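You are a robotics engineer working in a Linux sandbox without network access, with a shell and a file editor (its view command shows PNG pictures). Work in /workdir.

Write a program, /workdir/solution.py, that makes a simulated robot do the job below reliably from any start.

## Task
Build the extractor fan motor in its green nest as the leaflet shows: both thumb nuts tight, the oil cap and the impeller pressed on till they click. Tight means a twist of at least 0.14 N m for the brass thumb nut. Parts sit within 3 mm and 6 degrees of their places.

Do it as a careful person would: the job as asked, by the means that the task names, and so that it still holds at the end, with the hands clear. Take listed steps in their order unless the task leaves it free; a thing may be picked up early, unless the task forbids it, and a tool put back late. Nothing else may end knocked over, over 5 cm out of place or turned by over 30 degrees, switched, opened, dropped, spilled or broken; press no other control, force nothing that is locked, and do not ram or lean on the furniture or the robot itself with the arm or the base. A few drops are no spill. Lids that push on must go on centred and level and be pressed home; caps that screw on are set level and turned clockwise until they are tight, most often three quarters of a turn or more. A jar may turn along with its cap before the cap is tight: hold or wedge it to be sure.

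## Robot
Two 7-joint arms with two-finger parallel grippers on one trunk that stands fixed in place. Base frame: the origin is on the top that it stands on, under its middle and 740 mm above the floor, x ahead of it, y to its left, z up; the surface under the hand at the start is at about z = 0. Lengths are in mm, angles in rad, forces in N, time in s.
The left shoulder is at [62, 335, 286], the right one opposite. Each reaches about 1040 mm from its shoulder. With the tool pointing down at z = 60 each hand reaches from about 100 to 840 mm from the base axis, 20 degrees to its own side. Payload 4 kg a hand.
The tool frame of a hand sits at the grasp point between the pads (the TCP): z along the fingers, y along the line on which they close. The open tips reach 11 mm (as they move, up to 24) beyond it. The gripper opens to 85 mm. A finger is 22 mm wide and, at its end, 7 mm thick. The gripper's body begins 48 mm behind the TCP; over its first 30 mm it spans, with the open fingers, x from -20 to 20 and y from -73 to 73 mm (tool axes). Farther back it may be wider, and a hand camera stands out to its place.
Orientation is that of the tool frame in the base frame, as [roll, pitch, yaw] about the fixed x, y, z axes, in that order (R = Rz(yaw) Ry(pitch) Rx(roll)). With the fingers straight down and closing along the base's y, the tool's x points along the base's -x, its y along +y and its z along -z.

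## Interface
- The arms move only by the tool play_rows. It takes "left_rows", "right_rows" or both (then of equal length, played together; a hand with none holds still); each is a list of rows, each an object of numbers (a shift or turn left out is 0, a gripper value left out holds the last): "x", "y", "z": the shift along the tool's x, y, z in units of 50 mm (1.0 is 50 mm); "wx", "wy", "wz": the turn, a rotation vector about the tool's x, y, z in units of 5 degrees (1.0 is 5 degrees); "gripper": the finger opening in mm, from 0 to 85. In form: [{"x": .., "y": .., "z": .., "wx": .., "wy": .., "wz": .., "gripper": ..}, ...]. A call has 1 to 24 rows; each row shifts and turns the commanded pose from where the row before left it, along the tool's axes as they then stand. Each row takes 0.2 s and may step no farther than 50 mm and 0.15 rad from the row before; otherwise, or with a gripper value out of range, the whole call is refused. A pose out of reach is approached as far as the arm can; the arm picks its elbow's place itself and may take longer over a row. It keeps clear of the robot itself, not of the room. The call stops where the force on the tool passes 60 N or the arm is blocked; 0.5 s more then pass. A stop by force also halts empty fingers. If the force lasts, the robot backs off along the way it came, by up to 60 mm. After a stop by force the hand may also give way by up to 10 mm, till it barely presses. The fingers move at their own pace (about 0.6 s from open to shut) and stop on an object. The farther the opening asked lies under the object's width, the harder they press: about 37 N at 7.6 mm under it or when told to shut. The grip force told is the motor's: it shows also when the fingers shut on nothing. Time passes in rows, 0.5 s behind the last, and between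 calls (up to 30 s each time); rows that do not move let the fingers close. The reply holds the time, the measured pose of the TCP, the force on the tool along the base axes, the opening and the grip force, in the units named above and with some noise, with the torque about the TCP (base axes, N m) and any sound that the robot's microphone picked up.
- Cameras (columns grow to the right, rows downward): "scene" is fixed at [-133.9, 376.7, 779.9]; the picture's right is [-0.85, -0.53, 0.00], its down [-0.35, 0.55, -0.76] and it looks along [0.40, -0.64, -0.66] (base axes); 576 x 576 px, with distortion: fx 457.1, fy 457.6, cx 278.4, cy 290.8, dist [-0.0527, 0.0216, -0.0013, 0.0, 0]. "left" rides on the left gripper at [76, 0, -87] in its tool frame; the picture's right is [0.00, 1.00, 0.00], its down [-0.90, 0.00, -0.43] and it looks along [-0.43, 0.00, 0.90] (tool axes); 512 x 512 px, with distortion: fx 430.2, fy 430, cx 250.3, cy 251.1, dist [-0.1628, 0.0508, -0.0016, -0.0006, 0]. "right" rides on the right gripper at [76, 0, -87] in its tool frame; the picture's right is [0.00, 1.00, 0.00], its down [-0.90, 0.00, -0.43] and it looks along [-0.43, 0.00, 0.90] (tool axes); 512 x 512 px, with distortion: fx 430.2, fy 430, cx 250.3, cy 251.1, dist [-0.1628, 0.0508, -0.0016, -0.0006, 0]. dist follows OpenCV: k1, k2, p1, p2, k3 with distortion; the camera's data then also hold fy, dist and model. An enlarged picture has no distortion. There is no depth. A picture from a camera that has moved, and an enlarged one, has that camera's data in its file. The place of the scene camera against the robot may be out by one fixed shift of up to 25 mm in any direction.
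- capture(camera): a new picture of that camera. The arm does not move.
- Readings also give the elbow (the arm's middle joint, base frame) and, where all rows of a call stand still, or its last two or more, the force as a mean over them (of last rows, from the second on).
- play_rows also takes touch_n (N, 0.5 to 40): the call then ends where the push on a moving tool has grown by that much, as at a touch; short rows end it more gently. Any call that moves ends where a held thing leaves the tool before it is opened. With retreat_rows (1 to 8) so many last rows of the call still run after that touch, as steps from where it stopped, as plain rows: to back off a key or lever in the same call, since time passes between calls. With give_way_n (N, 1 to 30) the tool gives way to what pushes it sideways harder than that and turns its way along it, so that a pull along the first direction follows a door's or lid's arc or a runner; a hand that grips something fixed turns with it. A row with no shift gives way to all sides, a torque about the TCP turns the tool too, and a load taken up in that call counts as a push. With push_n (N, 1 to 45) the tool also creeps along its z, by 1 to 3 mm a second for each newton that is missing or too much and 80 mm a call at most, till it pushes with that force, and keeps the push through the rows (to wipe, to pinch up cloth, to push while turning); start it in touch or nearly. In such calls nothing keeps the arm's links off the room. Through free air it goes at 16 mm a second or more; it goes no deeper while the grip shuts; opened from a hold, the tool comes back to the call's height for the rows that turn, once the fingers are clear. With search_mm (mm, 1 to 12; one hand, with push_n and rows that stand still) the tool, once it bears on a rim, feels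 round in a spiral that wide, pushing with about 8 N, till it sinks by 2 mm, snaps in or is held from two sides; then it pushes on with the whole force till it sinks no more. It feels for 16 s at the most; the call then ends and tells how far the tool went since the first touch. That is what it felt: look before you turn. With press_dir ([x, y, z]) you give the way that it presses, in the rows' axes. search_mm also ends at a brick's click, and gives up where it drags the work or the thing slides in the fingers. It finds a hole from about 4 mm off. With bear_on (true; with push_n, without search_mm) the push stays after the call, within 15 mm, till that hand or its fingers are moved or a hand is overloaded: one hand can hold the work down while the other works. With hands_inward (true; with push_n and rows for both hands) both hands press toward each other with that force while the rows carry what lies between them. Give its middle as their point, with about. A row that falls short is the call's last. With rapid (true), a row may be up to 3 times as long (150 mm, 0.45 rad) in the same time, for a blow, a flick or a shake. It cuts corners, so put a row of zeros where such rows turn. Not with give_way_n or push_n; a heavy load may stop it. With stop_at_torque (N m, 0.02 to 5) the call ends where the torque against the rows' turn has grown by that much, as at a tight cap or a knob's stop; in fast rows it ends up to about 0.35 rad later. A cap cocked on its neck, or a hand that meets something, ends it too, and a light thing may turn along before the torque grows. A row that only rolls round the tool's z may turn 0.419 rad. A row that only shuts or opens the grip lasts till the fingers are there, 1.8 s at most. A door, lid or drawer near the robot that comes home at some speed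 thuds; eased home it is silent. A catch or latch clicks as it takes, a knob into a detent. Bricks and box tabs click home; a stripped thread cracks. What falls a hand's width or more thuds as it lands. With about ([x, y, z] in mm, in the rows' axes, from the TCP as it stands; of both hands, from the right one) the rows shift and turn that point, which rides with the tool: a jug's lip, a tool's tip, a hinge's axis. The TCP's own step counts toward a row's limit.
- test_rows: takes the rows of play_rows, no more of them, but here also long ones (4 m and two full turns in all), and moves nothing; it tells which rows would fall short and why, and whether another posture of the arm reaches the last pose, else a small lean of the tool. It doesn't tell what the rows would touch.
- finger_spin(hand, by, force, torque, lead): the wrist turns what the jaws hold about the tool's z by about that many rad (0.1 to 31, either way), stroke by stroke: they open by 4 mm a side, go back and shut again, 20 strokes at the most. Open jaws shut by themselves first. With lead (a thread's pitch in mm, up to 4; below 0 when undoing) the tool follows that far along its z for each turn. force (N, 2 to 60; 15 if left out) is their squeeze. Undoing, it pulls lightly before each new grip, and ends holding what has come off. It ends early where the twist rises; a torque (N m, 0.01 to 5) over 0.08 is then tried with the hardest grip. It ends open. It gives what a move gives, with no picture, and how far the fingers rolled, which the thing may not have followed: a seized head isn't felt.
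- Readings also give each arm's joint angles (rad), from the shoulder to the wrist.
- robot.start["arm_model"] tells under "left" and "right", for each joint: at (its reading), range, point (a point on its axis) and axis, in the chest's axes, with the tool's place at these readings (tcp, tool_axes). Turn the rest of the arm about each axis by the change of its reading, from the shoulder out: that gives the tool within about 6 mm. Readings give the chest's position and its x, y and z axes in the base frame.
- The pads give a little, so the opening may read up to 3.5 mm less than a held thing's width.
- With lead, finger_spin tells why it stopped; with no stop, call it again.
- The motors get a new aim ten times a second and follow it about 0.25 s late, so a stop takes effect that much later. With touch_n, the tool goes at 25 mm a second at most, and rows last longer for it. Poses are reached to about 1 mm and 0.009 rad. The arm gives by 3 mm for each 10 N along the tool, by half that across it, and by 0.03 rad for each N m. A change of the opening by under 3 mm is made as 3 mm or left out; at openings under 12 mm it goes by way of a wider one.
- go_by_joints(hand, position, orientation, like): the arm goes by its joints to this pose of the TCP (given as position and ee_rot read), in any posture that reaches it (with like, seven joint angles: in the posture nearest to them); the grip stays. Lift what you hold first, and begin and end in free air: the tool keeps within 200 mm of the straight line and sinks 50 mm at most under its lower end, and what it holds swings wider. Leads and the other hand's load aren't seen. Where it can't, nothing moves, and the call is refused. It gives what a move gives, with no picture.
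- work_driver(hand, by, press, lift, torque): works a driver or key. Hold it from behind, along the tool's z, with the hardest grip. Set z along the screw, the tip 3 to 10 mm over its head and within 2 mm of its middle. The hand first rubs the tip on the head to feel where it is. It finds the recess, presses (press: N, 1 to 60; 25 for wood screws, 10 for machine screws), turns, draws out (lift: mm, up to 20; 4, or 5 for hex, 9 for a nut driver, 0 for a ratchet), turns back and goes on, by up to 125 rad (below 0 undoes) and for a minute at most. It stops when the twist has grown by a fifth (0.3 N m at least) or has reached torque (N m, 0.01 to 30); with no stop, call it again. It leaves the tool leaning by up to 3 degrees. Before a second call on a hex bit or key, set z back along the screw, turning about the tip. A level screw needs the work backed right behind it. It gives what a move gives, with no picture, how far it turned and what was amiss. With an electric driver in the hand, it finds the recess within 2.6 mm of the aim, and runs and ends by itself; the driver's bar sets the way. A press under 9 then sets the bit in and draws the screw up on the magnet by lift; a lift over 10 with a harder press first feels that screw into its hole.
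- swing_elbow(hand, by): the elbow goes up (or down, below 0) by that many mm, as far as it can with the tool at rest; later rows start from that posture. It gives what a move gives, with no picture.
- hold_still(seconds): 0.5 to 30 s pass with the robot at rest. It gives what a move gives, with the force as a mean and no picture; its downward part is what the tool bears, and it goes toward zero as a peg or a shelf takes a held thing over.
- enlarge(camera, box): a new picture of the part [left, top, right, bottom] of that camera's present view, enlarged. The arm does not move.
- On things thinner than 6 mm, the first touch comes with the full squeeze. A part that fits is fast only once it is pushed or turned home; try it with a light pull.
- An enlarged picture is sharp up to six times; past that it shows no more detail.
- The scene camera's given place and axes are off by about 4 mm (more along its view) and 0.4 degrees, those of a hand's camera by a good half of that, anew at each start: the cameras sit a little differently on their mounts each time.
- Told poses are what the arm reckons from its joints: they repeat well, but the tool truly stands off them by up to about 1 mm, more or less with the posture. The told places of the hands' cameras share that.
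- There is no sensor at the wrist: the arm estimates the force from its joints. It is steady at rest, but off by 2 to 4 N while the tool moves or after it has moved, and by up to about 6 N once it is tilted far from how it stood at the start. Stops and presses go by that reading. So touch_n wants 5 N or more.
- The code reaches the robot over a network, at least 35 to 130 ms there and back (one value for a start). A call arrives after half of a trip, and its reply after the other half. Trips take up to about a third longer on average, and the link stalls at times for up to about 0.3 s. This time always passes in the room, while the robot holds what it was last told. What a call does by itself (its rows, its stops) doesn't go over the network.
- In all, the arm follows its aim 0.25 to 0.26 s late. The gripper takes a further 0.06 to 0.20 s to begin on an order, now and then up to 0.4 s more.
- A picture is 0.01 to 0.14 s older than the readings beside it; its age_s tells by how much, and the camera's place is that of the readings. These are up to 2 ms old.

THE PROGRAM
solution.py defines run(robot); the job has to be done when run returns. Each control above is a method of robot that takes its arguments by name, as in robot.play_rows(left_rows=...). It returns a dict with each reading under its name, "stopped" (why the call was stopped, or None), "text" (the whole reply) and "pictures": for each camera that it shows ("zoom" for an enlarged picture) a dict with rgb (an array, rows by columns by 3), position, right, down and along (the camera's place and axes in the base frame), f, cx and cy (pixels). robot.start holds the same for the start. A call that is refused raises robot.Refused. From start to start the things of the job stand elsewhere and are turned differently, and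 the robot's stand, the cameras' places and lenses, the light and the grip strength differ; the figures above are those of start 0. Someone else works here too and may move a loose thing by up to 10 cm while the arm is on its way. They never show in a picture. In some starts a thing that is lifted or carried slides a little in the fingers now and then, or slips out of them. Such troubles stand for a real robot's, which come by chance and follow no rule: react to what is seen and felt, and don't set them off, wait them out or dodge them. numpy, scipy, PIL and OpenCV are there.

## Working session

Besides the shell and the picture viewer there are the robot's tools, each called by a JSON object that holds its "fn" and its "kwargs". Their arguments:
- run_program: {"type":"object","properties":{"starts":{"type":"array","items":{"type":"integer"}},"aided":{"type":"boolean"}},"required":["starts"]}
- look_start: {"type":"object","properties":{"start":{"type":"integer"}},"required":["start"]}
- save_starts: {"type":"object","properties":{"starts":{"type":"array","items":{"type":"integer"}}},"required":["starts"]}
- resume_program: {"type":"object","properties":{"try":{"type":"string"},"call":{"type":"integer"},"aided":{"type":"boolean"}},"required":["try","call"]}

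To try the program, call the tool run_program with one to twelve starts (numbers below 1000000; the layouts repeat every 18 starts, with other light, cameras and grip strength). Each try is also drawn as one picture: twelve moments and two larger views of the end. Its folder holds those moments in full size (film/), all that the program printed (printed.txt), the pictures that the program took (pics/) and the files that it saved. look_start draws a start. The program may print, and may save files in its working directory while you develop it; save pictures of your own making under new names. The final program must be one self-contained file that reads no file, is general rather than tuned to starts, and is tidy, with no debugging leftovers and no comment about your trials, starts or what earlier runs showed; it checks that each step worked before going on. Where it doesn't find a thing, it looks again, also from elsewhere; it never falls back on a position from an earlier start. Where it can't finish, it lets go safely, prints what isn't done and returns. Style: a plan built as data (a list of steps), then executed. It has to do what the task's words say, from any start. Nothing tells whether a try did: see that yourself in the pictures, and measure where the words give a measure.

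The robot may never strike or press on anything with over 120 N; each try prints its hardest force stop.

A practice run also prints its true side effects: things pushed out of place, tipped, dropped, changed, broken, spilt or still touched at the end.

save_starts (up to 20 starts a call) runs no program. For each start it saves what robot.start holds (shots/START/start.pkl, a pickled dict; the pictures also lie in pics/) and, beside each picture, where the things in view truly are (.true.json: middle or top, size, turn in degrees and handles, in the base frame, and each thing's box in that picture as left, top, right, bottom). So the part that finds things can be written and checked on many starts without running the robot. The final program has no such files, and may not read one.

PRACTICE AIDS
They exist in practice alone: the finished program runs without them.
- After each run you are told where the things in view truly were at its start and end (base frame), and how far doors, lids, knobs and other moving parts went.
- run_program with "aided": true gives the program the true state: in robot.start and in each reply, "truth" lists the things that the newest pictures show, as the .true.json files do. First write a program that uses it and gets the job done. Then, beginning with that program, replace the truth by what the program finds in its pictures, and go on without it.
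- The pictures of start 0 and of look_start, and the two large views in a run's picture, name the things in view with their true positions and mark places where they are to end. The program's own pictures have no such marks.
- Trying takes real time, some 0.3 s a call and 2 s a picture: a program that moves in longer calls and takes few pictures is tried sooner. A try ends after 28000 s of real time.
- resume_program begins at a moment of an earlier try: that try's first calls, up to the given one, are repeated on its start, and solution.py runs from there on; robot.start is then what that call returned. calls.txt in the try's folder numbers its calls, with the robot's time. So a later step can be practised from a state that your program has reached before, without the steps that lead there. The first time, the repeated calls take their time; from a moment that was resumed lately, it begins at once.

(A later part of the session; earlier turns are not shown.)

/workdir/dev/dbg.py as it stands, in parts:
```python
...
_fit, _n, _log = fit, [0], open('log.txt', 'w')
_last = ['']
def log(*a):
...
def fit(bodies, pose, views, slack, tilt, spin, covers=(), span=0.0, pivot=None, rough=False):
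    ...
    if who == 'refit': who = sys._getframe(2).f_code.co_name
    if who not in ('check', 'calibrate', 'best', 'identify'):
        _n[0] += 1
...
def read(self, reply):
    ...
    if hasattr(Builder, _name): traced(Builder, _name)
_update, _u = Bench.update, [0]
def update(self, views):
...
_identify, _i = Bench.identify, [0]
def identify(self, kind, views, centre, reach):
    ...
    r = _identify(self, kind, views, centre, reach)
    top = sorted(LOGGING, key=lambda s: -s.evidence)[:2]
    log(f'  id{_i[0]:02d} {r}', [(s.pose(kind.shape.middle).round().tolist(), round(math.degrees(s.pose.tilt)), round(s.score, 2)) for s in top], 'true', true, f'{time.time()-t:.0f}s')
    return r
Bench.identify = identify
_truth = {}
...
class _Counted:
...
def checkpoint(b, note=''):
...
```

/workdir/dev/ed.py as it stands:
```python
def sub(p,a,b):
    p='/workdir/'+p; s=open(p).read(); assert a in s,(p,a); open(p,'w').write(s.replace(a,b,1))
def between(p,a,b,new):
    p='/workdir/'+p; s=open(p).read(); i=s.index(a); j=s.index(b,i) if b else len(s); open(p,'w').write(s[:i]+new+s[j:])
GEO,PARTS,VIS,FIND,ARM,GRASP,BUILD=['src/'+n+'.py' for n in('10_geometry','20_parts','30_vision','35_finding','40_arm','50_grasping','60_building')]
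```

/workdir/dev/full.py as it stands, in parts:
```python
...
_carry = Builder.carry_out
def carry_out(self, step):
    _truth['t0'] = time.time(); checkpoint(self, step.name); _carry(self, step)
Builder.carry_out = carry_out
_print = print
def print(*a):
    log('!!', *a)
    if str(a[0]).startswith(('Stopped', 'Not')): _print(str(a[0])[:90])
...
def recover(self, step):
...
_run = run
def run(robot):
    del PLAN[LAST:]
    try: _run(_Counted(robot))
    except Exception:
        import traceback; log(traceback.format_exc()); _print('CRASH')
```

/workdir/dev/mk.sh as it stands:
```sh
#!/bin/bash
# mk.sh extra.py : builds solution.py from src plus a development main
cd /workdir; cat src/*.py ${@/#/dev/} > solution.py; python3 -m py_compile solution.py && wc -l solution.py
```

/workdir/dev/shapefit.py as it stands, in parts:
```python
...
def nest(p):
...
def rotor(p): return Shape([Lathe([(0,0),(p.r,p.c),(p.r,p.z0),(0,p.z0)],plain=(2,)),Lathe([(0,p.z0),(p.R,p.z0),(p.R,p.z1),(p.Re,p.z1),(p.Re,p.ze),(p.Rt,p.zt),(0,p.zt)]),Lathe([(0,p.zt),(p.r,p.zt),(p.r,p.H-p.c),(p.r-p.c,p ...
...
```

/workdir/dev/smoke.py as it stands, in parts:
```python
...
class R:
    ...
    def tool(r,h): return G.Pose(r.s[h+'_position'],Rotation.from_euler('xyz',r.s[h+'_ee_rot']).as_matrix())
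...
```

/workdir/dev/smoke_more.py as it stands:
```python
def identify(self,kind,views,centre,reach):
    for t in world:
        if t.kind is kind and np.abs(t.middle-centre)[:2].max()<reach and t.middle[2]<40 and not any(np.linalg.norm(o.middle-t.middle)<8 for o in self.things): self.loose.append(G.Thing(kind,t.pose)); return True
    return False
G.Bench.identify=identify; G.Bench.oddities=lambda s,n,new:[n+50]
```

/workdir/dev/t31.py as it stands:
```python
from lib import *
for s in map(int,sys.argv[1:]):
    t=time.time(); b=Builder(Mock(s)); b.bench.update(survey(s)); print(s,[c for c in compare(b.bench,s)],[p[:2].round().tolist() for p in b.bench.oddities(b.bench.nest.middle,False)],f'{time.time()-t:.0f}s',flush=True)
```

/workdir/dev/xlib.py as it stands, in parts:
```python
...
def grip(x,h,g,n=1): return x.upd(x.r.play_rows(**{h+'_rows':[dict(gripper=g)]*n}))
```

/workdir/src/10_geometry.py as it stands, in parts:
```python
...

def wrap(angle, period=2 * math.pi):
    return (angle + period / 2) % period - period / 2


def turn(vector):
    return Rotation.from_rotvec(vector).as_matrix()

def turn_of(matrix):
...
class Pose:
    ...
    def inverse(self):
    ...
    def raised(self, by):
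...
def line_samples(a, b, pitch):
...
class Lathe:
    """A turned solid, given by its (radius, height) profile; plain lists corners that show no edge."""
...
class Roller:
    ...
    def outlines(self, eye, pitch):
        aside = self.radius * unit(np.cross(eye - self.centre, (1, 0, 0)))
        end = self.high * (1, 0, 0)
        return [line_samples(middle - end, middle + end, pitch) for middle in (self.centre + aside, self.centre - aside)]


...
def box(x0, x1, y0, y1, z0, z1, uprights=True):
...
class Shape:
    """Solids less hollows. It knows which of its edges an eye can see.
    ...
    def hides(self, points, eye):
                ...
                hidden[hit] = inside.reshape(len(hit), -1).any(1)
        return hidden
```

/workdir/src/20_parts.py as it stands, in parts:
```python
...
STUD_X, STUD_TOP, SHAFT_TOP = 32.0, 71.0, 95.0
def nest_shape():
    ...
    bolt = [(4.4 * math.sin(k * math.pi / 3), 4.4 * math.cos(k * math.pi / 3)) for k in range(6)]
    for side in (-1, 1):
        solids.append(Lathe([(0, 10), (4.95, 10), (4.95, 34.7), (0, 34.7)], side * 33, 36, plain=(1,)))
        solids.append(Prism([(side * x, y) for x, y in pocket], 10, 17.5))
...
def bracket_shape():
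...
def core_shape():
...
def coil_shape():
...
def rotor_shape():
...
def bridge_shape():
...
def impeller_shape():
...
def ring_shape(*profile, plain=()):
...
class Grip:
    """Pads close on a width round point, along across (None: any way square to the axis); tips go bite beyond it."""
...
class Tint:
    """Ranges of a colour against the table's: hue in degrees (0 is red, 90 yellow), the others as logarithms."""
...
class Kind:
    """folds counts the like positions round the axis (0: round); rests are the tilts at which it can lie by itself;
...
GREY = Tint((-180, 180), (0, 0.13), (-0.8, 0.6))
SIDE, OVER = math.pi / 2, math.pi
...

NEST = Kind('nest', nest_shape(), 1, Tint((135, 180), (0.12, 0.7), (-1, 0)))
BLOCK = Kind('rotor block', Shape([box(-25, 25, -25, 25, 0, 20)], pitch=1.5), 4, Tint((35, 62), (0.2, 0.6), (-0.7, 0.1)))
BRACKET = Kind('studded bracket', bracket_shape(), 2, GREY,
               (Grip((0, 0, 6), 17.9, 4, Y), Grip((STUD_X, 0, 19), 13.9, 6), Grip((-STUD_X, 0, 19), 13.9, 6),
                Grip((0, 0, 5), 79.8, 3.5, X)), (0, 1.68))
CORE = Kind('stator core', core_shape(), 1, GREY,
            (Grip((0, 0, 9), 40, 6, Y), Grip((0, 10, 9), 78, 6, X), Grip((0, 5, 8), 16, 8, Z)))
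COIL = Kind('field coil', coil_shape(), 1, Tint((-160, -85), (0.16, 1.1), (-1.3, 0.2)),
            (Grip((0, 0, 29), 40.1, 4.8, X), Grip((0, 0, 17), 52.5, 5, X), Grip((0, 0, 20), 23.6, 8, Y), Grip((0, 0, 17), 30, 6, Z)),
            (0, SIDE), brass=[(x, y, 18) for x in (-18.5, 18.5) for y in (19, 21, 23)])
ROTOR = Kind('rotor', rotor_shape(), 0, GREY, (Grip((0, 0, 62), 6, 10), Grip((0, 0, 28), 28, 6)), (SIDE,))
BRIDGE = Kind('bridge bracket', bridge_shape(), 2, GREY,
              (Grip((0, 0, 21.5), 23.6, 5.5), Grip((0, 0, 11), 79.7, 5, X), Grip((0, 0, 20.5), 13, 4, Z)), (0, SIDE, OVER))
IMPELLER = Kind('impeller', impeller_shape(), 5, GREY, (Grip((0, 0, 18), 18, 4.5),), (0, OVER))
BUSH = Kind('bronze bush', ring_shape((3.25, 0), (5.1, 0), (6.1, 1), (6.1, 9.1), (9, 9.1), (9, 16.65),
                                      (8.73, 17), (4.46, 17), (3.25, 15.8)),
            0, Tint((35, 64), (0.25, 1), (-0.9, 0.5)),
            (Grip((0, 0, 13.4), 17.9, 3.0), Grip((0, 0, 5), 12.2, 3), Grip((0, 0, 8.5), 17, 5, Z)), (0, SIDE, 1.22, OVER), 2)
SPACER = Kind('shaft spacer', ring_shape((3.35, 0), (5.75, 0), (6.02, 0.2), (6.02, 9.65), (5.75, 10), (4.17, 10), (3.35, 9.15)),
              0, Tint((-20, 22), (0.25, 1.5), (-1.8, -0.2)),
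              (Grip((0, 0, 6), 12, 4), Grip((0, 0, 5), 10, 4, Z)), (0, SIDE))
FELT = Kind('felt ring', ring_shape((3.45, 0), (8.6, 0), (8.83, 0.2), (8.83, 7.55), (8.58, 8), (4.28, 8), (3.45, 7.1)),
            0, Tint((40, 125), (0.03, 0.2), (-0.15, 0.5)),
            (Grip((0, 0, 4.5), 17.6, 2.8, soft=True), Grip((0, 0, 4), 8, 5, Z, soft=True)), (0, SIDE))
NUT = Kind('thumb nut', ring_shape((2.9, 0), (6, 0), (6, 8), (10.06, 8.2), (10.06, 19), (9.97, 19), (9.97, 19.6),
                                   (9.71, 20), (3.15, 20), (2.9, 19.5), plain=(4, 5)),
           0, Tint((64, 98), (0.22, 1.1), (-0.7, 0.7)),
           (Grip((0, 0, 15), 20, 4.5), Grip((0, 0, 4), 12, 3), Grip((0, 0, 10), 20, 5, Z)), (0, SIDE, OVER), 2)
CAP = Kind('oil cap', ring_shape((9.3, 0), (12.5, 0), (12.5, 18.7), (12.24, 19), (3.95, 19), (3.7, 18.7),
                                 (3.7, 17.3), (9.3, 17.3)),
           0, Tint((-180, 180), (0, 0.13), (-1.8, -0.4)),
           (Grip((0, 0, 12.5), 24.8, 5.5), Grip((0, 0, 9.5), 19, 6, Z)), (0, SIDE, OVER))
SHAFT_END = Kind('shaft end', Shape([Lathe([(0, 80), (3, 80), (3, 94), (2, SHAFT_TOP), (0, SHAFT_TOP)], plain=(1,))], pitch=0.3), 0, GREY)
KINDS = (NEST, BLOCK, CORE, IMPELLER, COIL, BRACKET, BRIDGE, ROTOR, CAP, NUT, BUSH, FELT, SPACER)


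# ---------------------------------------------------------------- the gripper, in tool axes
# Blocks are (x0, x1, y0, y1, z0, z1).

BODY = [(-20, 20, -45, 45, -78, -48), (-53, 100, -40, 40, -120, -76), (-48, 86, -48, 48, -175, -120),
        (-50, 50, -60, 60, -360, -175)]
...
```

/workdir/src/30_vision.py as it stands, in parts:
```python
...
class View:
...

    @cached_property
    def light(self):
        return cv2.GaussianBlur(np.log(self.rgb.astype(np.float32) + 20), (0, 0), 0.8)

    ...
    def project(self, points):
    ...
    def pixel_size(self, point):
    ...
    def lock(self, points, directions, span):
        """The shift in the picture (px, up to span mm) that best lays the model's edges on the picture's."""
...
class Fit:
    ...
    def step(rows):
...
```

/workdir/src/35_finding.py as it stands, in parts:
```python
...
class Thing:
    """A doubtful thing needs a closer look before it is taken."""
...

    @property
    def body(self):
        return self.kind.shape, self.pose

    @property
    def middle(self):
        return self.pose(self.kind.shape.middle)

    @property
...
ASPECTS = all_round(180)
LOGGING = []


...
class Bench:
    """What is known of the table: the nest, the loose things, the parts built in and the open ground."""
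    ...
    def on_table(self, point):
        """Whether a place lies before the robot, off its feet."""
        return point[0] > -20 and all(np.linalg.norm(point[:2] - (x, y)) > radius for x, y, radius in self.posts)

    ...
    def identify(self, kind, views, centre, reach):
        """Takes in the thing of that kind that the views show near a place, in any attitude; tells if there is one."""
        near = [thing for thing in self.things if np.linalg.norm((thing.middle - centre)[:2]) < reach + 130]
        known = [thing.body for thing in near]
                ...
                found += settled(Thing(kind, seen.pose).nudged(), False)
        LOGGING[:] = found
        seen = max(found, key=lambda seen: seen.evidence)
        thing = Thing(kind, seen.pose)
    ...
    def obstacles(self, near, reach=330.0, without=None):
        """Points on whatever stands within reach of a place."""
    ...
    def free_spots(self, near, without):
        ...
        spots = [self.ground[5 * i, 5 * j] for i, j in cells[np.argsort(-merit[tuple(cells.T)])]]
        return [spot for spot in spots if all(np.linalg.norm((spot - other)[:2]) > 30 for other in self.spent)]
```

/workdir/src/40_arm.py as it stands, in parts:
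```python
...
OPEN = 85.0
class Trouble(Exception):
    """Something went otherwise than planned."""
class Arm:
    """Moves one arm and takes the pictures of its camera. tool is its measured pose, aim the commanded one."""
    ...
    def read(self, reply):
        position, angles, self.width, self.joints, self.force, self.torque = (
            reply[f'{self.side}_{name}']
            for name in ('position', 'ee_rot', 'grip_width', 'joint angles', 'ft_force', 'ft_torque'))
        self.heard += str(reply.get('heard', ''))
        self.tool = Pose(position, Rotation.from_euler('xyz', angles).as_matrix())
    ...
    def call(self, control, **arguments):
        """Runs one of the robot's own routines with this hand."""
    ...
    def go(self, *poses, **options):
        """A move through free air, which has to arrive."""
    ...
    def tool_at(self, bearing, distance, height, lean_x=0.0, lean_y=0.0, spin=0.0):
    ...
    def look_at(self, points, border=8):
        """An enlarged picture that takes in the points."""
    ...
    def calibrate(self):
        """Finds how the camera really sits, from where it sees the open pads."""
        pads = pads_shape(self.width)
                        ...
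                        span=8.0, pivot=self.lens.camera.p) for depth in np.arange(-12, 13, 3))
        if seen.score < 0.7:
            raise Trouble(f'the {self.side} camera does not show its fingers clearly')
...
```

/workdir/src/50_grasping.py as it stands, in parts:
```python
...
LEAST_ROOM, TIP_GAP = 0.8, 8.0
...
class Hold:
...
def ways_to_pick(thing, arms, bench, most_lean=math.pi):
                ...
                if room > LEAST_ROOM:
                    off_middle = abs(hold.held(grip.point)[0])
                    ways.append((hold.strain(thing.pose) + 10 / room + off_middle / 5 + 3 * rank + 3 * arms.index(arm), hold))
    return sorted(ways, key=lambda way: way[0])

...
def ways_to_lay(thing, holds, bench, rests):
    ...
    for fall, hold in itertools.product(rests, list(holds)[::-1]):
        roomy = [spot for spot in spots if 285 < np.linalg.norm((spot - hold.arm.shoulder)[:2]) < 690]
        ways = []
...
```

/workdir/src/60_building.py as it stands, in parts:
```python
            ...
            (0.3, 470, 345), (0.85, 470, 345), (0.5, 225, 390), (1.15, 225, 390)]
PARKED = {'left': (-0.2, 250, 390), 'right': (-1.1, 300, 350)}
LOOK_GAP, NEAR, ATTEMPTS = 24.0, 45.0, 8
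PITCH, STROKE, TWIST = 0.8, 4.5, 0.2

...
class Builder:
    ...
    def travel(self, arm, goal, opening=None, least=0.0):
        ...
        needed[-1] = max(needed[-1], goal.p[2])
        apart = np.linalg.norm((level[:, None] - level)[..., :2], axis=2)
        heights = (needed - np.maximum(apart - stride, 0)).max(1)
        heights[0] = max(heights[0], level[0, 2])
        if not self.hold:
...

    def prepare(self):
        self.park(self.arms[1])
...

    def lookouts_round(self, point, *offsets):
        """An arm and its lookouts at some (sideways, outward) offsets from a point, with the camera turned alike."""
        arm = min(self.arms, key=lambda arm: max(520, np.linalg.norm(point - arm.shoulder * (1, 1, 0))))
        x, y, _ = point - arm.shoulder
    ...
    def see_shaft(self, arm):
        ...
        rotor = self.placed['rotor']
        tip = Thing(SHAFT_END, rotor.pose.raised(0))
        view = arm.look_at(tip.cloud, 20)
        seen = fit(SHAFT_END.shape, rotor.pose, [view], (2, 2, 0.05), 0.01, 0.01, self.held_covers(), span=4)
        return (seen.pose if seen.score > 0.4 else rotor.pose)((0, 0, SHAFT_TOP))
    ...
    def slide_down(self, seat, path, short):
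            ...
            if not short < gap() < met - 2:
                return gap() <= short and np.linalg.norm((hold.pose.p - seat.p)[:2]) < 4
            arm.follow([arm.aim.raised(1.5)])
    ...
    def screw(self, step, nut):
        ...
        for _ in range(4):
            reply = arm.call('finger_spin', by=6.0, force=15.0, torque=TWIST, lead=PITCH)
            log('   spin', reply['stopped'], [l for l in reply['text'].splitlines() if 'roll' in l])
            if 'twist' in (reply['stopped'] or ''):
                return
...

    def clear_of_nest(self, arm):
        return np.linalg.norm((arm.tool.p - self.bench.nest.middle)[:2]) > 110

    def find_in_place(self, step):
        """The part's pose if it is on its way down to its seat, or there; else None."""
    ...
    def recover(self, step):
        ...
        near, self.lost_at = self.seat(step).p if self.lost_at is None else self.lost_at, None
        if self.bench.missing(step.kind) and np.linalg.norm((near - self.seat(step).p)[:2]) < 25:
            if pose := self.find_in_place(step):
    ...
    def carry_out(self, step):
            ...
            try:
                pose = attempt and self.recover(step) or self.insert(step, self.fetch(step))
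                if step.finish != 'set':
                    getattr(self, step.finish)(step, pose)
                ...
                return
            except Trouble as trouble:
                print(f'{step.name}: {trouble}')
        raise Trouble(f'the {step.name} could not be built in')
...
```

```bash
cd /workdir
cat > dev/x.py <<'E'
from ed import *
import re
p='/workdir/'+BUILD; s=open(p).read(); s=re.sub(r'(?m)^ *log\(.*\n','',s); open(p,'w').write(s)
sub(FIND,"LOGGING = []\n","")
sub(FIND,"        LOGGING[:] = found\n","")
sub(BUILD,"PITCH, STROKE, TWIST = 0.8, 4.5, 0.2","PITCH, STROKE, SNUG_TWIST, FULL_TWIST = 0.8, 4.5, 0.2, 0.27")
sub(BUILD,"""torque=TWIST, lead=PITCH)
            if 'twist' in (reply['stopped'] or ''):
""","""torque=SNUG_TWIST, lead=PITCH)
            if 'twist' in (reply['stopped'] or ''):
                arm.call('finger_spin', by=0.7, force=15.0, torque=FULL_TWIST)
""")
sub(BUILD,"PARKED = {","OTHER_LOOKOUTS = [(bearing, 350, 370) for bearing in (1.0, 0.55, 0.0, -0.55, -1.0)]\nPARKED = {")
between(BUILD,"    def prepare(self):","    def lookouts_round(",'''    def calibrate(self, arm):
        """Calibrates the arm's camera, against another background if need be."""
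        for lookout in (None, *LOOKOUTS[2:4], OTHER_LOOKOUTS[2]):
            if lookout:
                self.travel(arm, arm.tool_at(*lookout), OPEN)
            if arm.calibrate():
                return
        raise Trouble(f'the {arm.side} camera does not show its fingers clearly')

    def prepare(self):
        """Calibrates the cameras and surveys the table."""
        self.park(self.arms[1])
        for arm in self.arms:
            self.calibrate(arm)
        views = []
        for lookouts in (LOOKOUTS, OTHER_LOOKOUTS):
            views += self.look_from(self.arms[0], lookouts)
            self.bench.update(views)
            if self.bench.nest:
                self.placed['nest'] = self.bench.nest
                return
        raise Trouble('the nest is not to be seen')

''')
between(ARM,"        if seen.score < 0.7:",None,'''        if seen.score > 0.7:
            self.mount = self.mount @ camera.inverse() @ self.tool @ seen.pose.inverse() @ camera
        return seen.score > 0.7
''')
sub(ARM,"Finds how the camera really sits, from where it sees the open pads.","Finds how the camera really sits, from where it sees the open pads; tells whether it could.")
sub(BUILD,"""    except Trouble as trouble:
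        print(f'Stopped: {trouble}.')""","""    except Exception as trouble:
        print(f'Stopped: {trouble}.')""")
# hooks
D='dev/dbg.py'
sub(D,"""    top = sorted(LOGGING, key=lambda s: -s.evidence)[:2]
    log(f'  id{_i[0]:02d} {r}', [(s.pose(kind.shape.middle).round().tolist(), round(math.degrees(s.pose.tilt)), round(s.score, 2)) for s in top], 'true', true, f'{time.time()-t:.0f}s')
""","""    top = sorted(_cands, key=lambda s: -s.evidence)[:1]; _cands.clear()
    log(f'  id{_i[0]:02d} {r}', [(s.pose(kind.shape.middle).round().tolist(), round(math.degrees(s.pose.tilt)), round(s.score, 2)) for s in top], 'true', true, f'{time.time()-t:.0f}s')
""")
sub(D,"    if who not in ('check', 'calibrate', 'best', 'identify'):","""    names = [sys._getframe(k).f_code.co_name for k in range(1, 4)]
    if 'settled' in names: _cands.append(r); return r
    if 'calibrate' in names: _cal.append(r.score); return r
    if who not in ('check', 'calibrate', 'best', 'identify'):""")
sub(D,"_last = ['']","_last, _cands, _cal = [''], [], []")
sub(D,"_update, _u = Bench.update, [0]","""_calibrate = Arm.calibrate
def calibrate(self):
    _cal.clear(); r = _calibrate(self); log('   calibrate', self.side, round(max(_cal), 2), self.mount.p); return r
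Arm.calibrate = calibrate
_slide = Builder.slide_down
def slide_down(self, seat, path, short):
    log('   hover', self.hold.pose.p - seat.p); r = _slide(self, seat, path, short); log('   gap', r, self.hold.pose.p - seat.p, self.hold.arm.force); return r
Builder.slide_down = slide_down
_confirm = Builder.confirm
def confirm(self, step, pose):
    _confirm(self, step, pose); off = self.seat(step).inverse() @ self.placed[step.name].pose
    log('   confirm', step.name, '0.0', off.p)
Builder.confirm = confirm
_update, _u = Bench.update, [0]""")
sub('dev/full.py',"""    try: _run(_Counted(robot))
    except Exception:
        import traceback; log(traceback.format_exc()); _print('CRASH')""","""    try: _run(_Counted(robot))
    except Exception:
        import traceback; log(traceback.format_exc()); _print('CRASH')""")
sub('dev/full.py',"""    _truth['t0'] = time.time(); checkpoint(self, step.name); _carry(self, step)""","""    _truth['t0'] = time.time(); checkpoint(self, step.name)
    try: _carry(self, step)
    except Trouble: raise
    except Exception:
        import traceback; log(traceback.format_exc()); _print('CRASH'); raise""")
E
cd dev && python3 x.py && ./mk.sh dbg.py full.py && cd .. && awk 'length>120{print FILENAME": "FNR": "length}' src/*.py | wc -l; python3 -m pyflakes --version; cat src/*.py > tmp/final.py; python3 -m pyflakes tmp/final.py
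```

```text
2178 solution.py
26
python3.13: No module named pyflakes
python3.13: No module named pyflakes
```

```bash
cd /workdir && awk 'length>120{print FILENAME": "FNR": "$0}' src/*.py | sed 's#src/##' ; python3 - <<'E'
import ast,re,collections
s=open('/workdir/tmp/final.py').read(); t=ast.parse(s)
words=collections.Counter(re.findall(r'[A-Za-z_]\w*',s))
names=set()
for n in ast.walk(t):
    if isinstance(n,(ast.FunctionDef,ast.ClassDef)): names.add(n.name)
    if isinstance(n,ast.Name) and isinstance(n.ctx,ast.Store): names.add(n.id)
    if isinstance(n,ast.Attribute) and isinstance(n.ctx,ast.Store): names.add(n.attr)
    if isinstance(n,ast.arg): names.add(n.arg)
    if isinstance(n,ast.alias): names.add(n.asname or n.name)
print('once:',[n for n in names if words[n]==1])
loads=collections.Counter(n.attr for n in ast.walk(t) if isinstance(n,ast.Attribute) and isinstance(n.ctx,ast.Load))
print('attrs never read:',{n.attr for n in ast.walk(t) if isinstance(n,ast.Attribute) and isinstance(n.ctx,ast.Store) and not loads[n.attr]})
for f in ast.walk(t):
    if isinstance(f,ast.FunctionDef):
        st={n.id for n in ast.walk(f) if isinstance(n,ast.Name) and isinstance(n.ctx,ast.Store)}|{a.arg for a in f.args.args}
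        ld={n.id for n in ast.walk(f) if isinstance(n,ast.Name) and isinstance(n.ctx,ast.Load)}
        if st-ld-{'_','self'}: print(f.name, st-ld-{'_','self'})
E
```

```text
10_geometry.py: 167:         return [line_samples(middle - end, middle + end, pitch) for middle in (self.centre + aside, self.centre - aside)]
20_parts.py: 24:                    Lathe([(0, 25.9), (2.4, 25.9), (2.4, 69.6), (1.5, STUD_TOP), (0, STUD_TOP)], side * STUD_X, plain=(2,))]
20_parts.py: 97:         return all(low <= value <= high for value, (low, high) in zip(colour, (self.hue, self.strength, self.brightness)))
20_parts.py: 128: BLOCK = Kind('rotor block', Shape([box(-25, 25, -25, 25, 0, 20)], pitch=1.5), 4, Tint((35, 62), (0.2, 0.6), (-0.7, 0.1)))
20_parts.py: 135:             (Grip((0, 0, 29), 40.1, 4.8, X), Grip((0, 0, 17), 52.5, 5, X), Grip((0, 0, 20), 23.6, 8, Y), Grip((0, 0, 17), 30, 6, Z)),
20_parts.py: 139:               (Grip((0, 0, 21.5), 23.6, 5.5), Grip((0, 0, 11), 79.7, 5, X), Grip((0, 0, 20.5), 13, 4, Z)), (0, SIDE, OVER))
20_parts.py: 144:             (Grip((0, 0, 13.4), 17.9, 3.0), Grip((0, 0, 5), 12.2, 3), Grip((0, 0, 8.5), 17, 5, Z)), (0, SIDE, 1.22, OVER), 2)
20_parts.py: 145: SPACER = Kind('shaft spacer', ring_shape((3.35, 0), (5.75, 0), (6.02, 0.2), (6.02, 9.65), (5.75, 10), (4.17, 10), (3.35, 9.15)),
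20_parts.py: 159: SHAFT_END = Kind('shaft end', Shape([Lathe([(0, 80), (3, 80), (3, 94), (2, SHAFT_TOP), (0, SHAFT_TOP)], plain=(1,))], pitch=0.3), 0, GREY)
30_vision.py: 66:             cv2.circle(image, np.round(self.project(point)).astype(int).tolist(), round(1.2 / self.pixel_size(point)), 0, -1)
30_vision.py: 201:         marks = [(v, points.mean(0), v.lock(pose(points), directions @ pose.R.T, span)) for v, points, directions in seen]
35_finding.py: 213:         self.ground = np.dstack([*(np.indices(self.CELLS) * self.CELL + self.ORIGIN[:, None, None]), np.zeros(self.CELLS)])
35_finding.py: 226:         return max([20] + [thing.cloud[:, 2].max() for thing in self.loose if np.linalg.norm((point - thing.middle)[:2]) < 150])
35_finding.py: 240:         covers = [other.body for other in self.things if other is not thing and np.linalg.norm(other.middle - thing.middle) < 100]
35_finding.py: 358:         places = [place for place in places if self.on_table(place) and np.linalg.norm(place - self.nest.middle) < self.RANGE]
40_arm.py: 118:         return np.array([bearing, math.hypot(*wrist[:2]), tool.p[2], *turn_of(lean)[:2], math.atan2(across[1], across[0])])
40_arm.py: 165:         pixels = self.lens.project((self.tool @ self.lens.camera @ self.mount @ self.lens.camera.inverse()).inverse()(points))
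50_grasping.py: 129:                     ways.append((hold.strain(thing.pose) + 10 / room + off_middle / 5 + 3 * rank + 3 * arms.index(arm), hold))
50_grasping.py: 136:     return sorted(((hold.strain(pose) + 8 / room, pose) for room, pose in rooms if room > LEAST_ROOM), key=lambda way: way[0])
50_grasping.py: 179:                 poses = [pose for pose in poses if clearance(pose, [np.column_stack([shape.low, shape.high]).ravel()], points) > 12]
50_grasping.py: 210:         return sum(math.log(0.5 + min(25, beside.query(cloud + share * shift)[0].min())) for share in np.linspace(0.1, 1, 10))
60_building.py: 63:         """Takes the hand to the goal over what stands on the way; with a part in it slowly, and no higher than need be."""
60_building.py: 152:         """Looks for a missing thing: round where it was last, over the whole table, and then closely, place by place."""
60_building.py: 351:                 if hold.lean > step.lean + 0.3 or hold.room(seat, self.bench.obstacles(seat.p), hold.grip.width + 3) < -1:
60_building.py: 436:         off = min((self.seat(step).inverse() @ like for like in like_poses(step.kind, thing.pose)), key=lambda off: abs(off.yaw))
60_building.py: 454:         arm.go(arm.tool.raised(np.clip(190 - arm.tool.p[2], 2, 25 if hold and self.clear_of_nest(arm) else 150)), stride=12.0)
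once: ['__call__', 'wrap', '__matmul__']
attrs never read: {'force', 'torque'}
edges {'pitch'}
outlines {'eye', 'pitch'}
```

```bash
cd /workdir && grep -n "wrap(" dev/*.py | cut -c1-80 | head -5; cat > dev/x.py <<'E'
from ed import *
between(GEO,"def wrap(","def turn(vector)","")
sub(GEO,"""        end = self.high * (1, 0, 0)
        return [line_samples(middle - end, middle + end, pitch) for middle in (self.centre + aside, self.centre - aside)]
""","""        end, middles = self.high * (1, 0, 0), (self.centre + aside, self.centre - aside)
        return [line_samples(middle - end, middle + end, pitch) for middle in middles]
""")
sub(GEO,"""        return hidden
""","""        return hidden


""")
sub(PARTS,"""    for side in (-1, 1):
        solids += [box(side * 8.6,""","""    stud = [(0, 25.9), (2.4, 25.9), (2.4, 69.6), (1.5, STUD_TOP), (0, STUD_TOP)]
    for side in (-1, 1):
        solids += [box(side * 8.6,""")
sub(PARTS,"Lathe([(0, 25.9), (2.4, 25.9), (2.4, 69.6), (1.5, STUD_TOP), (0, STUD_TOP)], side * STUD_X, plain=(2,))]","Lathe(stud, side * STUD_X, plain=(2,))]")
sub(PARTS,"""        return all(low <= value <= high for value, (low, high) in zip(colour, (self.hue, self.strength, self.brightness)))
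""","""        ranges = self.hue, self.strength, self.brightness
        return all(low <= value <= high for value, (low, high) in zip(colour, ranges))
""")
between(PARTS,"NEST = Kind(","KINDS = (",'''NEST = Kind('nest', nest_shape(), 1, Tint((135, 180), (0.12, 0.7), (-1, 0)))
BLOCK = Kind('rotor block', Shape([box(-25, 25, -25, 25, 0, 20)], pitch=1.5), 4,
             Tint((35, 62), (0.2, 0.6), (-0.7, 0.1)))
BRACKET = Kind('studded bracket', bracket_shape(), 2, GREY,
               grips=(Grip((0, 0, 6), 17.9, 4, Y), Grip((STUD_X, 0, 19), 13.9, 6), Grip((-STUD_X, 0, 19), 13.9, 6),
                      Grip((0, 0, 5), 79.8, 3.5, X)),
               rests=(0, 1.68))
CORE = Kind('stator core', core_shape(), 1, GREY,
            grips=(Grip((0, 0, 9), 40, 6, Y), Grip((0, 10, 9), 78, 6, X), Grip((0, 5, 8), 16, 8, Z)))
COIL = Kind('field coil', coil_shape(), 1, Tint((-160, -85), (0.16, 1.1), (-1.3, 0.2)),
            grips=(Grip((0, 0, 29), 40.1, 4.8, X), Grip((0, 0, 17), 52.5, 5, X), Grip((0, 0, 20), 23.6, 8, Y),
                   Grip((0, 0, 17), 30, 6, Z)),
            rests=(0, SIDE), brass=[(x, y, 18) for x in (-18.5, 18.5) for y in (19, 21, 23)])
ROTOR = Kind('rotor', rotor_shape(), 0, GREY, grips=(Grip((0, 0, 62), 6, 10), Grip((0, 0, 28), 28, 6)), rests=(SIDE,))
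BRIDGE = Kind('bridge bracket', bridge_shape(), 2, GREY,
              grips=(Grip((0, 0, 21.5), 23.6, 5.5), Grip((0, 0, 11), 79.7, 5, X), Grip((0, 0, 20.5), 13, 4, Z)),
              rests=(0, SIDE, OVER))
IMPELLER = Kind('impeller', impeller_shape(), 5, GREY, grips=(Grip((0, 0, 18), 18, 4.5),), rests=(0, OVER))
BUSH = Kind('bronze bush',
            ring_shape((3.25, 0), (5.1, 0), (6.1, 1), (6.1, 9.1), (9, 9.1), (9, 16.65), (8.73, 17), (4.46, 17),
                       (3.25, 15.8)),
            0, Tint((35, 64), (0.25, 1), (-0.9, 0.5)),
            grips=(Grip((0, 0, 13.4), 17.9, 3.0), Grip((0, 0, 5), 12.2, 3), Grip((0, 0, 8.5), 17, 5, Z)),
            rests=(0, SIDE, 1.22, OVER), count=2)
SPACER = Kind('shaft spacer',
              ring_shape((3.35, 0), (5.75, 0), (6.02, 0.2), (6.02, 9.65), (5.75, 10), (4.17, 10), (3.35, 9.15)),
              0, Tint((-20, 22), (0.25, 1.5), (-1.8, -0.2)),
              grips=(Grip((0, 0, 6), 12, 4), Grip((0, 0, 5), 10, 4, Z)), rests=(0, SIDE))
FELT = Kind('felt ring',
            ring_shape((3.45, 0), (8.6, 0), (8.83, 0.2), (8.83, 7.55), (8.58, 8), (4.28, 8), (3.45, 7.1)),
            0, Tint((40, 125), (0.03, 0.2), (-0.15, 0.5)),
            grips=(Grip((0, 0, 4.5), 17.6, 2.8, soft=True), Grip((0, 0, 4), 8, 5, Z, soft=True)), rests=(0, SIDE))
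NUT = Kind('thumb nut',
           ring_shape((2.9, 0), (6, 0), (6, 8), (10.06, 8.2), (10.06, 19), (9.97, 19), (9.97, 19.6), (9.71, 20),
                      (3.15, 20), (2.9, 19.5), plain=(4, 5)),
           0, Tint((64, 98), (0.22, 1.1), (-0.7, 0.7)),
           grips=(Grip((0, 0, 15), 20, 4.5), Grip((0, 0, 4), 12, 3), Grip((0, 0, 10), 20, 5, Z)),
           rests=(0, SIDE, OVER), count=2)
CAP = Kind('oil cap',
           ring_shape((9.3, 0), (12.5, 0), (12.5, 18.7), (12.24, 19), (3.95, 19), (3.7, 18.7), (3.7, 17.3),
                      (9.3, 17.3)),
           0, Tint((-180, 180), (0, 0.13), (-1.8, -0.4)),
           grips=(Grip((0, 0, 12.5), 24.8, 5.5), Grip((0, 0, 9.5), 19, 6, Z)), rests=(0, SIDE, OVER))
SHAFT_END = Shape([Lathe([(0, 80), (3, 80), (3, 94), (2, SHAFT_TOP), (0, SHAFT_TOP)], plain=(1,))], pitch=0.3)
''')
sub(BUILD,"""        tip = Thing(SHAFT_END, rotor.pose.raised(0))
        view = arm.look_at(tip.cloud, 20)
        seen = fit(SHAFT_END.shape,""","""        view = arm.look_at(rotor.pose(SHAFT_END.cloud), 20)
        seen = fit(SHAFT_END,""")
sub(GEO,"""    @cached_property
    def edges(self):
        found = [e for s in self.solids + self.hollows""","""    @property
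    def block(self):
        \"\"\"Its bounds as (x0, x1, y0, y1, z0, z1).\"\"\"
        return np.column_stack([self.low, self.high]).ravel()

    @cached_property
    def edges(self):
        found = [e for s in self.solids + self.hollows""")
sub(GRASP,"clearance(pose, [np.column_stack([shape.low, shape.high]).ravel()], points) > 12]","clearance(pose, [shape.block], points) > 12]")
sub(VIS,"""            cv2.circle(image, np.round(self.project(point)).astype(int).tolist(), round(1.2 / self.pixel_size(point)), 0, -1)
""","""            pixel = np.round(self.project(point)).astype(int).tolist()
            cv2.circle(image, pixel, round(1.2 / self.pixel_size(point)), 0, -1)
""")
sub(VIS,"""        marks = [(v, points.mean(0), v.lock(pose(points), directions @ pose.R.T, span)) for v, points, directions in seen]
""","""        marks = [(view, points.mean(0), view.lock(pose(points), directions @ pose.R.T, span))
                 for view, points, directions in seen]
""")
sub(GEO,"""def turn(vector):""",'''def apart(a, b):
    """The distance between two places, as seen from above."""
    return math.hypot(a[0] - b[0], a[1] - b[1])


def turn(vector):''')
sub(FIND,"""        self.ground = np.dstack([*(np.indices(self.CELLS) * self.CELL + self.ORIGIN[:, None, None]), np.zeros(self.CELLS)])
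""","""        x, y = np.indices(self.CELLS) * self.CELL + self.ORIGIN[:, None, None]
        self.ground = np.dstack([x, y, 0 * x])
""")
sub(FIND,"if np.linalg.norm((point - thing.middle)[:2]) < 150])","if apart(point, thing.middle) < 150])")
sub(FIND,"all(np.linalg.norm(point[:2] - (x, y)) > radius for x, y, radius in self.posts)","all(apart(point, (x, y)) > radius for x, y, radius in self.posts)")
sub(FIND,"if other is not thing and np.linalg.norm(other.middle - thing.middle) < 100]","if other is not thing and apart(other.middle, thing.middle) < 100]")
sub(FIND,"if self.on_table(place) and np.linalg.norm(place - self.nest.middle) < self.RANGE]","if self.on_table(place) and apart(place, self.nest.middle) < self.RANGE]")
sub(FIND,"if np.linalg.norm((thing.middle - centre)[:2]) < reach + 130]","if apart(thing.middle, centre) < reach + 130]")
sub(FIND,"all(np.linalg.norm((spot - other)[:2]) > 30 for other in self.spent)","all(apart(spot, other) > 30 for other in self.spent)")
sub(ARM,"""        return np.array([bearing, math.hypot(*wrist[:2]), tool.p[2], *turn_of(lean)[:2], math.atan2(across[1], across[0])])
""","""        spin = math.atan2(across[1], across[0])
        return np.array([bearing, math.hypot(*wrist[:2]), tool.p[2], *turn_of(lean)[:2], spin])
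""")
sub(ARM,"""        pixels = self.lens.project((self.tool @ self.lens.camera @ self.mount @ self.lens.camera.inverse()).inverse()(points))
""","""        camera = self.tool @ self.lens.camera @ self.mount
        pixels = self.lens.project((self.lens.camera @ camera.inverse())(points))
""")
sub(ARM,"""        position, angles, self.width, self.joints, self.force, self.torque = (
            reply[f'{self.side}_{name}']
            for name in ('position', 'ee_rot', 'grip_width', 'joint angles', 'ft_force', 'ft_torque'))
""","""        position, angles, self.width, self.joints = (
            reply[f'{self.side}_{name}'] for name in ('position', 'ee_rot', 'grip_width', 'joint angles'))
""")
sub('dev/dbg.py',", self.hold.arm.force)",")")
sub(GRASP,"""                    off_middle = abs(hold.held(grip.point)[0])
                    ways.append((hold.strain(thing.pose) + 10 / room + off_middle / 5 + 3 * rank + 3 * arms.index(arm), hold))
""","""                    off_middle, preference = abs(hold.held(grip.point)[0]), rank + arms.index(arm)
                    ways.append((hold.strain(thing.pose) + 10 / room + off_middle / 5 + 3 * preference, hold))
""")
sub(GRASP,"""    return sorted(((hold.strain(pose) + 8 / room, pose) for room, pose in rooms if room > LEAST_ROOM), key=lambda way: way[0])
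""","""    ways = [(hold.strain(pose) + 8 / room, pose) for room, pose in rooms if room > LEAST_ROOM]
    return sorted(ways, key=lambda way: way[0])
""")
sub(GRASP,"""        return sum(math.log(0.5 + min(25, beside.query(cloud + share * shift)[0].min())) for share in np.linspace(0.1, 1, 10))
""","""        gaps = (beside.query(cloud + share * shift)[0].min() for share in np.linspace(0.1, 1, 10))
        return sum(math.log(0.5 + min(25, gap)) for gap in gaps)
""")
sub(GRASP,"285 < np.linalg.norm((spot - hold.arm.shoulder)[:2]) < 690","285 < apart(spot, hold.arm.shoulder) < 690")
sub(BUILD,"Takes the hand to the goal over what stands on the way; with a part in it slowly, and no higher than need be.","Takes the hand to the goal over what stands on the way; with a part in it, slowly and low.")
sub(BUILD,"Looks for a missing thing: round where it was last, over the whole table, and then closely, place by place.","Looks for a missing thing: round where it was last, over the whole table, then closely, place by place.")
sub(BUILD,"""        apart = np.linalg.norm((level[:, None] - level)[..., :2], axis=2)
        heights = (needed - np.maximum(apart - stride, 0)).max(1)
""","""        distances = np.linalg.norm((level[:, None] - level)[..., :2], axis=2)
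        heights = (needed - np.maximum(distances - stride, 0)).max(1)
""")
sub(BUILD,"""                if hold.lean > step.lean + 0.3 or hold.room(seat, self.bench.obstacles(seat.p), hold.grip.width + 3) < -1:
""","""                room = hold.room(seat, self.bench.obstacles(seat.p), hold.grip.width + 3)
                if hold.lean > step.lean + 0.3 or room < -1:
""")
sub(BUILD,"np.linalg.norm((hold.pose.p - seat.p)[:2]) < 4","apart(hold.pose.p, seat.p) < 4")
sub(BUILD,"""        off = min((self.seat(step).inverse() @ like for like in like_poses(step.kind, thing.pose)), key=lambda off: abs(off.yaw))
""","""        offs = [self.seat(step).inverse() @ like for like in like_poses(step.kind, thing.pose)]
        off = min(offs, key=lambda off: abs(off.yaw))
""")
sub(BUILD,"""        arm.go(arm.tool.raised(np.clip(190 - arm.tool.p[2], 2, 25 if hold and self.clear_of_nest(arm) else 150)), stride=12.0)
""","""        rise = 25 if hold and apart(arm.tool.p, self.bench.nest.middle) > 110 else 150
        arm.go(arm.tool.raised(np.clip(190 - arm.tool.p[2], 2, rise)), stride=12.0)
""")
between(BUILD,"    def clear_of_nest(","    def find_in_place(","")
sub(BUILD,"np.linalg.norm((near - self.seat(step).p)[:2]) < 25","apart(near, self.seat(step).p) < 25")
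sub(BUILD,"key=lambda arm: max(520, np.linalg.norm(point - arm.shoulder * (1, 1, 0))))","key=lambda arm: max(520, apart(point, arm.shoulder)))")
sub(BUILD,"""                pose = attempt and self.recover(step) or self.insert(step, self.fetch(step))
""","""                pose = self.recover(step) if attempt else None
                pose = pose or self.insert(step, self.fetch(step))
""")
E
cd dev && python3 x.py && ./mk.sh dbg.py full.py && cd .. && awk 'length>120{print FILENAME": "FNR": "$0}' src/*.py; grep -n "SHAFT_END" dev/*.py | cut -c1-120; (OMP_NUM_THREADS=1 timeout 300 python3 dev/smoke.py 16 2 0.01 2>&1 | tail -15)
```

```text
dev/t14.py:6:        if NAMES[o['name']] is t.kind and t.kind.folds: print(s,t.k
2205 solution.py
dev/smoke.py:39:    if shape in(G.NEST.shape,G.SHAFT_END.shape) or not any(shape is k.shape for k in G.KINDS) or not isi
dev/x.py:65:SHAFT_END = Shape([Lathe([(0, 80), (3, 80), (3, 94), (2, SHAFT_TOP), (0, SHAFT_TOP)], plain=(1,))], pitch=0.
dev/x.py:67:sub(BUILD,"""        tip = Thing(SHAFT_END, rotor.pose.raised(0))
dev/x.py:69:        seen = fit(SHAFT_END.shape,""","""        view = arm.look_at(rotor.pose(SHAFT_END.cloud), 20)
dev/x.py:70:        seen = fit(SHAFT_END,""")
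!! Stopped: the right camera does not show its fingers clearly.
!! Not built in: studded bracket, lower bush, stator core, field coil, rotor, spacer, bridge bracket, first th
Stopped: the right camera does not show its fingers clearly.
Not built in: studded bracket, lower bush, stator core, field coil, rotor, spacer, bridge 
```

```bash
cd /workdir && cat dev/smoke.py
```

```text
"""Runs solution.py against a kinematic mock whose vision is faked: catches Python errors in the logic. smoke.py LAYOUT SEED [DROP]"""
import sys,os,runpy,types
sys.path.insert(0,'/workdir/dev'); import lib
from lib import np,Rotation,turn,load,math
os.makedirs('/workdir/tmp/smoke',exist_ok=True); os.chdir('/workdir/tmp/smoke')
G=types.ModuleType('sol'); sys.modules['sol']=G; exec(compile(open('/workdir/solution.py').read(),'solution.py','exec'),G.__dict__)
s=int(sys.argv[1]); rng=np.random.default_rng(int(sys.argv[2])); DROP=float(sys.argv[3]) if len(sys.argv)>3 else 0.0
T=lib.true_builder(s).bench; K={k.name:k for k in G.KINDS}; B=[None]; world=[G.Thing(K[t.kind.name],G.Pose(t.pose.p,t.pose.R)) for t in T.loose]
class R:
    class Refused(Exception): pass
    def __init__(r):
        r.start=load(f'/workdir/shots/{s%18}/start.pkl'); r.s={k:v for k,v in r.start.items() if k not in('pictures','arm_model')}; r.held=None; r.s['text']=''
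    def tool(r,h): return G.Pose(r.s[h+'_position'],Rotation.from_euler('xyz',r.s[h+'_ee_rot']).as_matrix())
    def play_rows(r,left_rows=None,right_rows=None,**o):
        h,rows=('left',left_rows) if left_rows else ('right',right_rows); P=r.tool(h); out={'stopped':None}; assert 1<=len(rows)<=24
        for w in rows:
            d=np.array([w.get(k,0) for k in 'xyz'])*50; q=np.radians([5*w.get(k,0) for k in('wx','wy','wz')]); assert np.linalg.norm(d)<=50.01 and np.linalg.norm(q)<(.419 if not q[:2].any() and not d.any() else .15)
            P=P@G.Pose(d,turn(q))
            if r.held: r.held[0].pose=P@r.held[1]
            if 'gripper' in w:
                g=w['gripper']; r.held=None; r.s[h+'_grip_width']=g
                c=[(np.linalg.norm(P.inverse()(t.pose(gr.point))-[0,0,G.tip_reach(gr.width)-gr.bite])+abs(g-gr.shut),t,gr) for t in world for gr in t.kind.grips if g<gr.width-1 and (abs(P.R[:,1]@t.pose.R[:,2])<.4 if gr.across is None else abs(P.R[:,1]@t.pose.R@gr.across)>.9)]
                c=min(c,key=lambda x:x[0],default=(99,))
                if c[0]<14: _,t,gr=c; r.held=(t,P.inverse()@t.pose); r.s[h+'_grip_width']=gr.width-.3; r.g=g
            if r.held and not o and np.linalg.norm(d)>1 and rng.random()<DROP:
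                t=r.held[0]; t.pose=G.standing(*(t.middle[:2] if np.linalg.norm((t.middle-T.nest.middle)[:2])>110 else B[0].bench.free_spots(t.middle,None)[0][:2]),0,rng.uniform(0,6))@t.kind.resting(rng.choice(t.kind.rests)*(t.kind is not G.IMPELLER)); r.held=None; r.s[h+'_grip_width']=r.g; out['stopped']='            the held thing left'; break
        if 'touch_n' in o and r.held: P=P.raised(3 if r.held[0].pose.p[2]>5 else 1); r.held[0].pose=P@r.held[1]
        if o.get('push_n',0)>(15 if rng.random()<.5 else 20): out['heard']='snap'
        r.s[h+'_position']=list(P.p); r.s[h+'_ee_rot']=list(Rotation.from_matrix(P.R).as_euler('xyz'))
        if B[0]: a=[a for a in B[0].arms if a.side==h][0]; j=list(r.s[h+'_joint angles']); j[2]=0; j[6]=-a.outward*a.posture(P)[5]; r.s[h+'_joint angles']=j
        return {**r.s,**out}
    def enlarge(r,camera,box):
        c=r.tool(camera)@lib.CAM0; return {'pictures':{'zoom':dict(rgb=np.zeros((512,512,3),np.uint8),position=c.p,right=c.R[:,0],down=c.R[:,1],along=c.R[:,2],f=430,cx=256,cy=256)}}
    def hold_still(r,seconds): return dict(r.s)
    def swing_elbow(r,hand,by): return dict(r.s)
    def finger_spin(r,hand,**k): return {**r.s,'stopped':'            the twist rose'}
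def fit(bodies,pose,views,*a,**k):
    shape=bodies if isinstance(bodies,G.Shape) else bodies[0][0]
    if shape in(G.NEST.shape,G.SHAFT_END.shape) or not any(shape is k.shape for k in G.KINDS) or not isinstance(bodies,G.Shape) and len(bodies)>1: return G.Fit(pose,.8)
    near=[t for t in world if t.kind.shape is shape and np.linalg.norm(t.middle-pose(shape.middle))<10]
    return G.Fit(pose,.8 if near else .1)
def update(self,views):
    self.nest=self.nest or G.Thing(G.NEST,G.Pose(T.nest.pose.p,T.nest.pose.R)); self.open,self.heaps,self.used=T.open,T.heaps,T.used
    self.loose=[G.Thing(t.kind,t.pose) for t in world if t.middle[2]<12 or np.linalg.norm((t.middle-T.nest.middle)[:2])>60]
G.fit=fit; G.Bench.update=update; G.Thing.has_its_colour=lambda *a:True; G.Arm.calibrate=lambda s:None
init=G.Builder.__init__
def __init__(self,robot): init(self,robot); B[0]=self
G.Builder.__init__=__init__
if 'checkpoint' in G.__dict__: G.checkpoint=lambda *a:None
if 'LAST' in G.__dict__: G.LAST=13
if os.path.exists('/workdir/dev/smoke_more.py'): exec(open('/workdir/dev/smoke_more.py').read())
G.run(R())
if os.path.exists('log.txt'): os.system('grep -A14 "Traceback" log.txt | tail -14; grep "!!" log.txt | cut -c1-110 | tail -8')
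```

```bash
cd /workdir && sed -i 's/G.SHAFT_END.shape/G.SHAFT_END/; s/G.Arm.calibrate=lambda s:None/G.Arm.calibrate=lambda s:True/' dev/smoke.py && (OMP_NUM_THREADS=1 timeout 280 python3 dev/smoke.py 16 2 0.01 2>&1 | tail -15) & (cd /workdir; sleep 1; OMP_NUM_THREADS=1 timeout 250 python3 dev/t31.py 29 8 21 2>&1 | tail -30); wait
```

```text
!! stator core: the right arm was stopped:             the held thing left
!! stator core: the right arm was stopped:             the held thing left
!! oil cap: the right arm was stopped:             the held thing left
!! oil cap: the right arm was stopped:             the held thing left
!! The motor is built.
29 [] [[198.0, -27.0], [18.0, -189.0]] 19s
8 [] [[222.0, -214.0], [198.0, 172.0]] 29s
21 [] [[247.0, 122.0]] 9s
```

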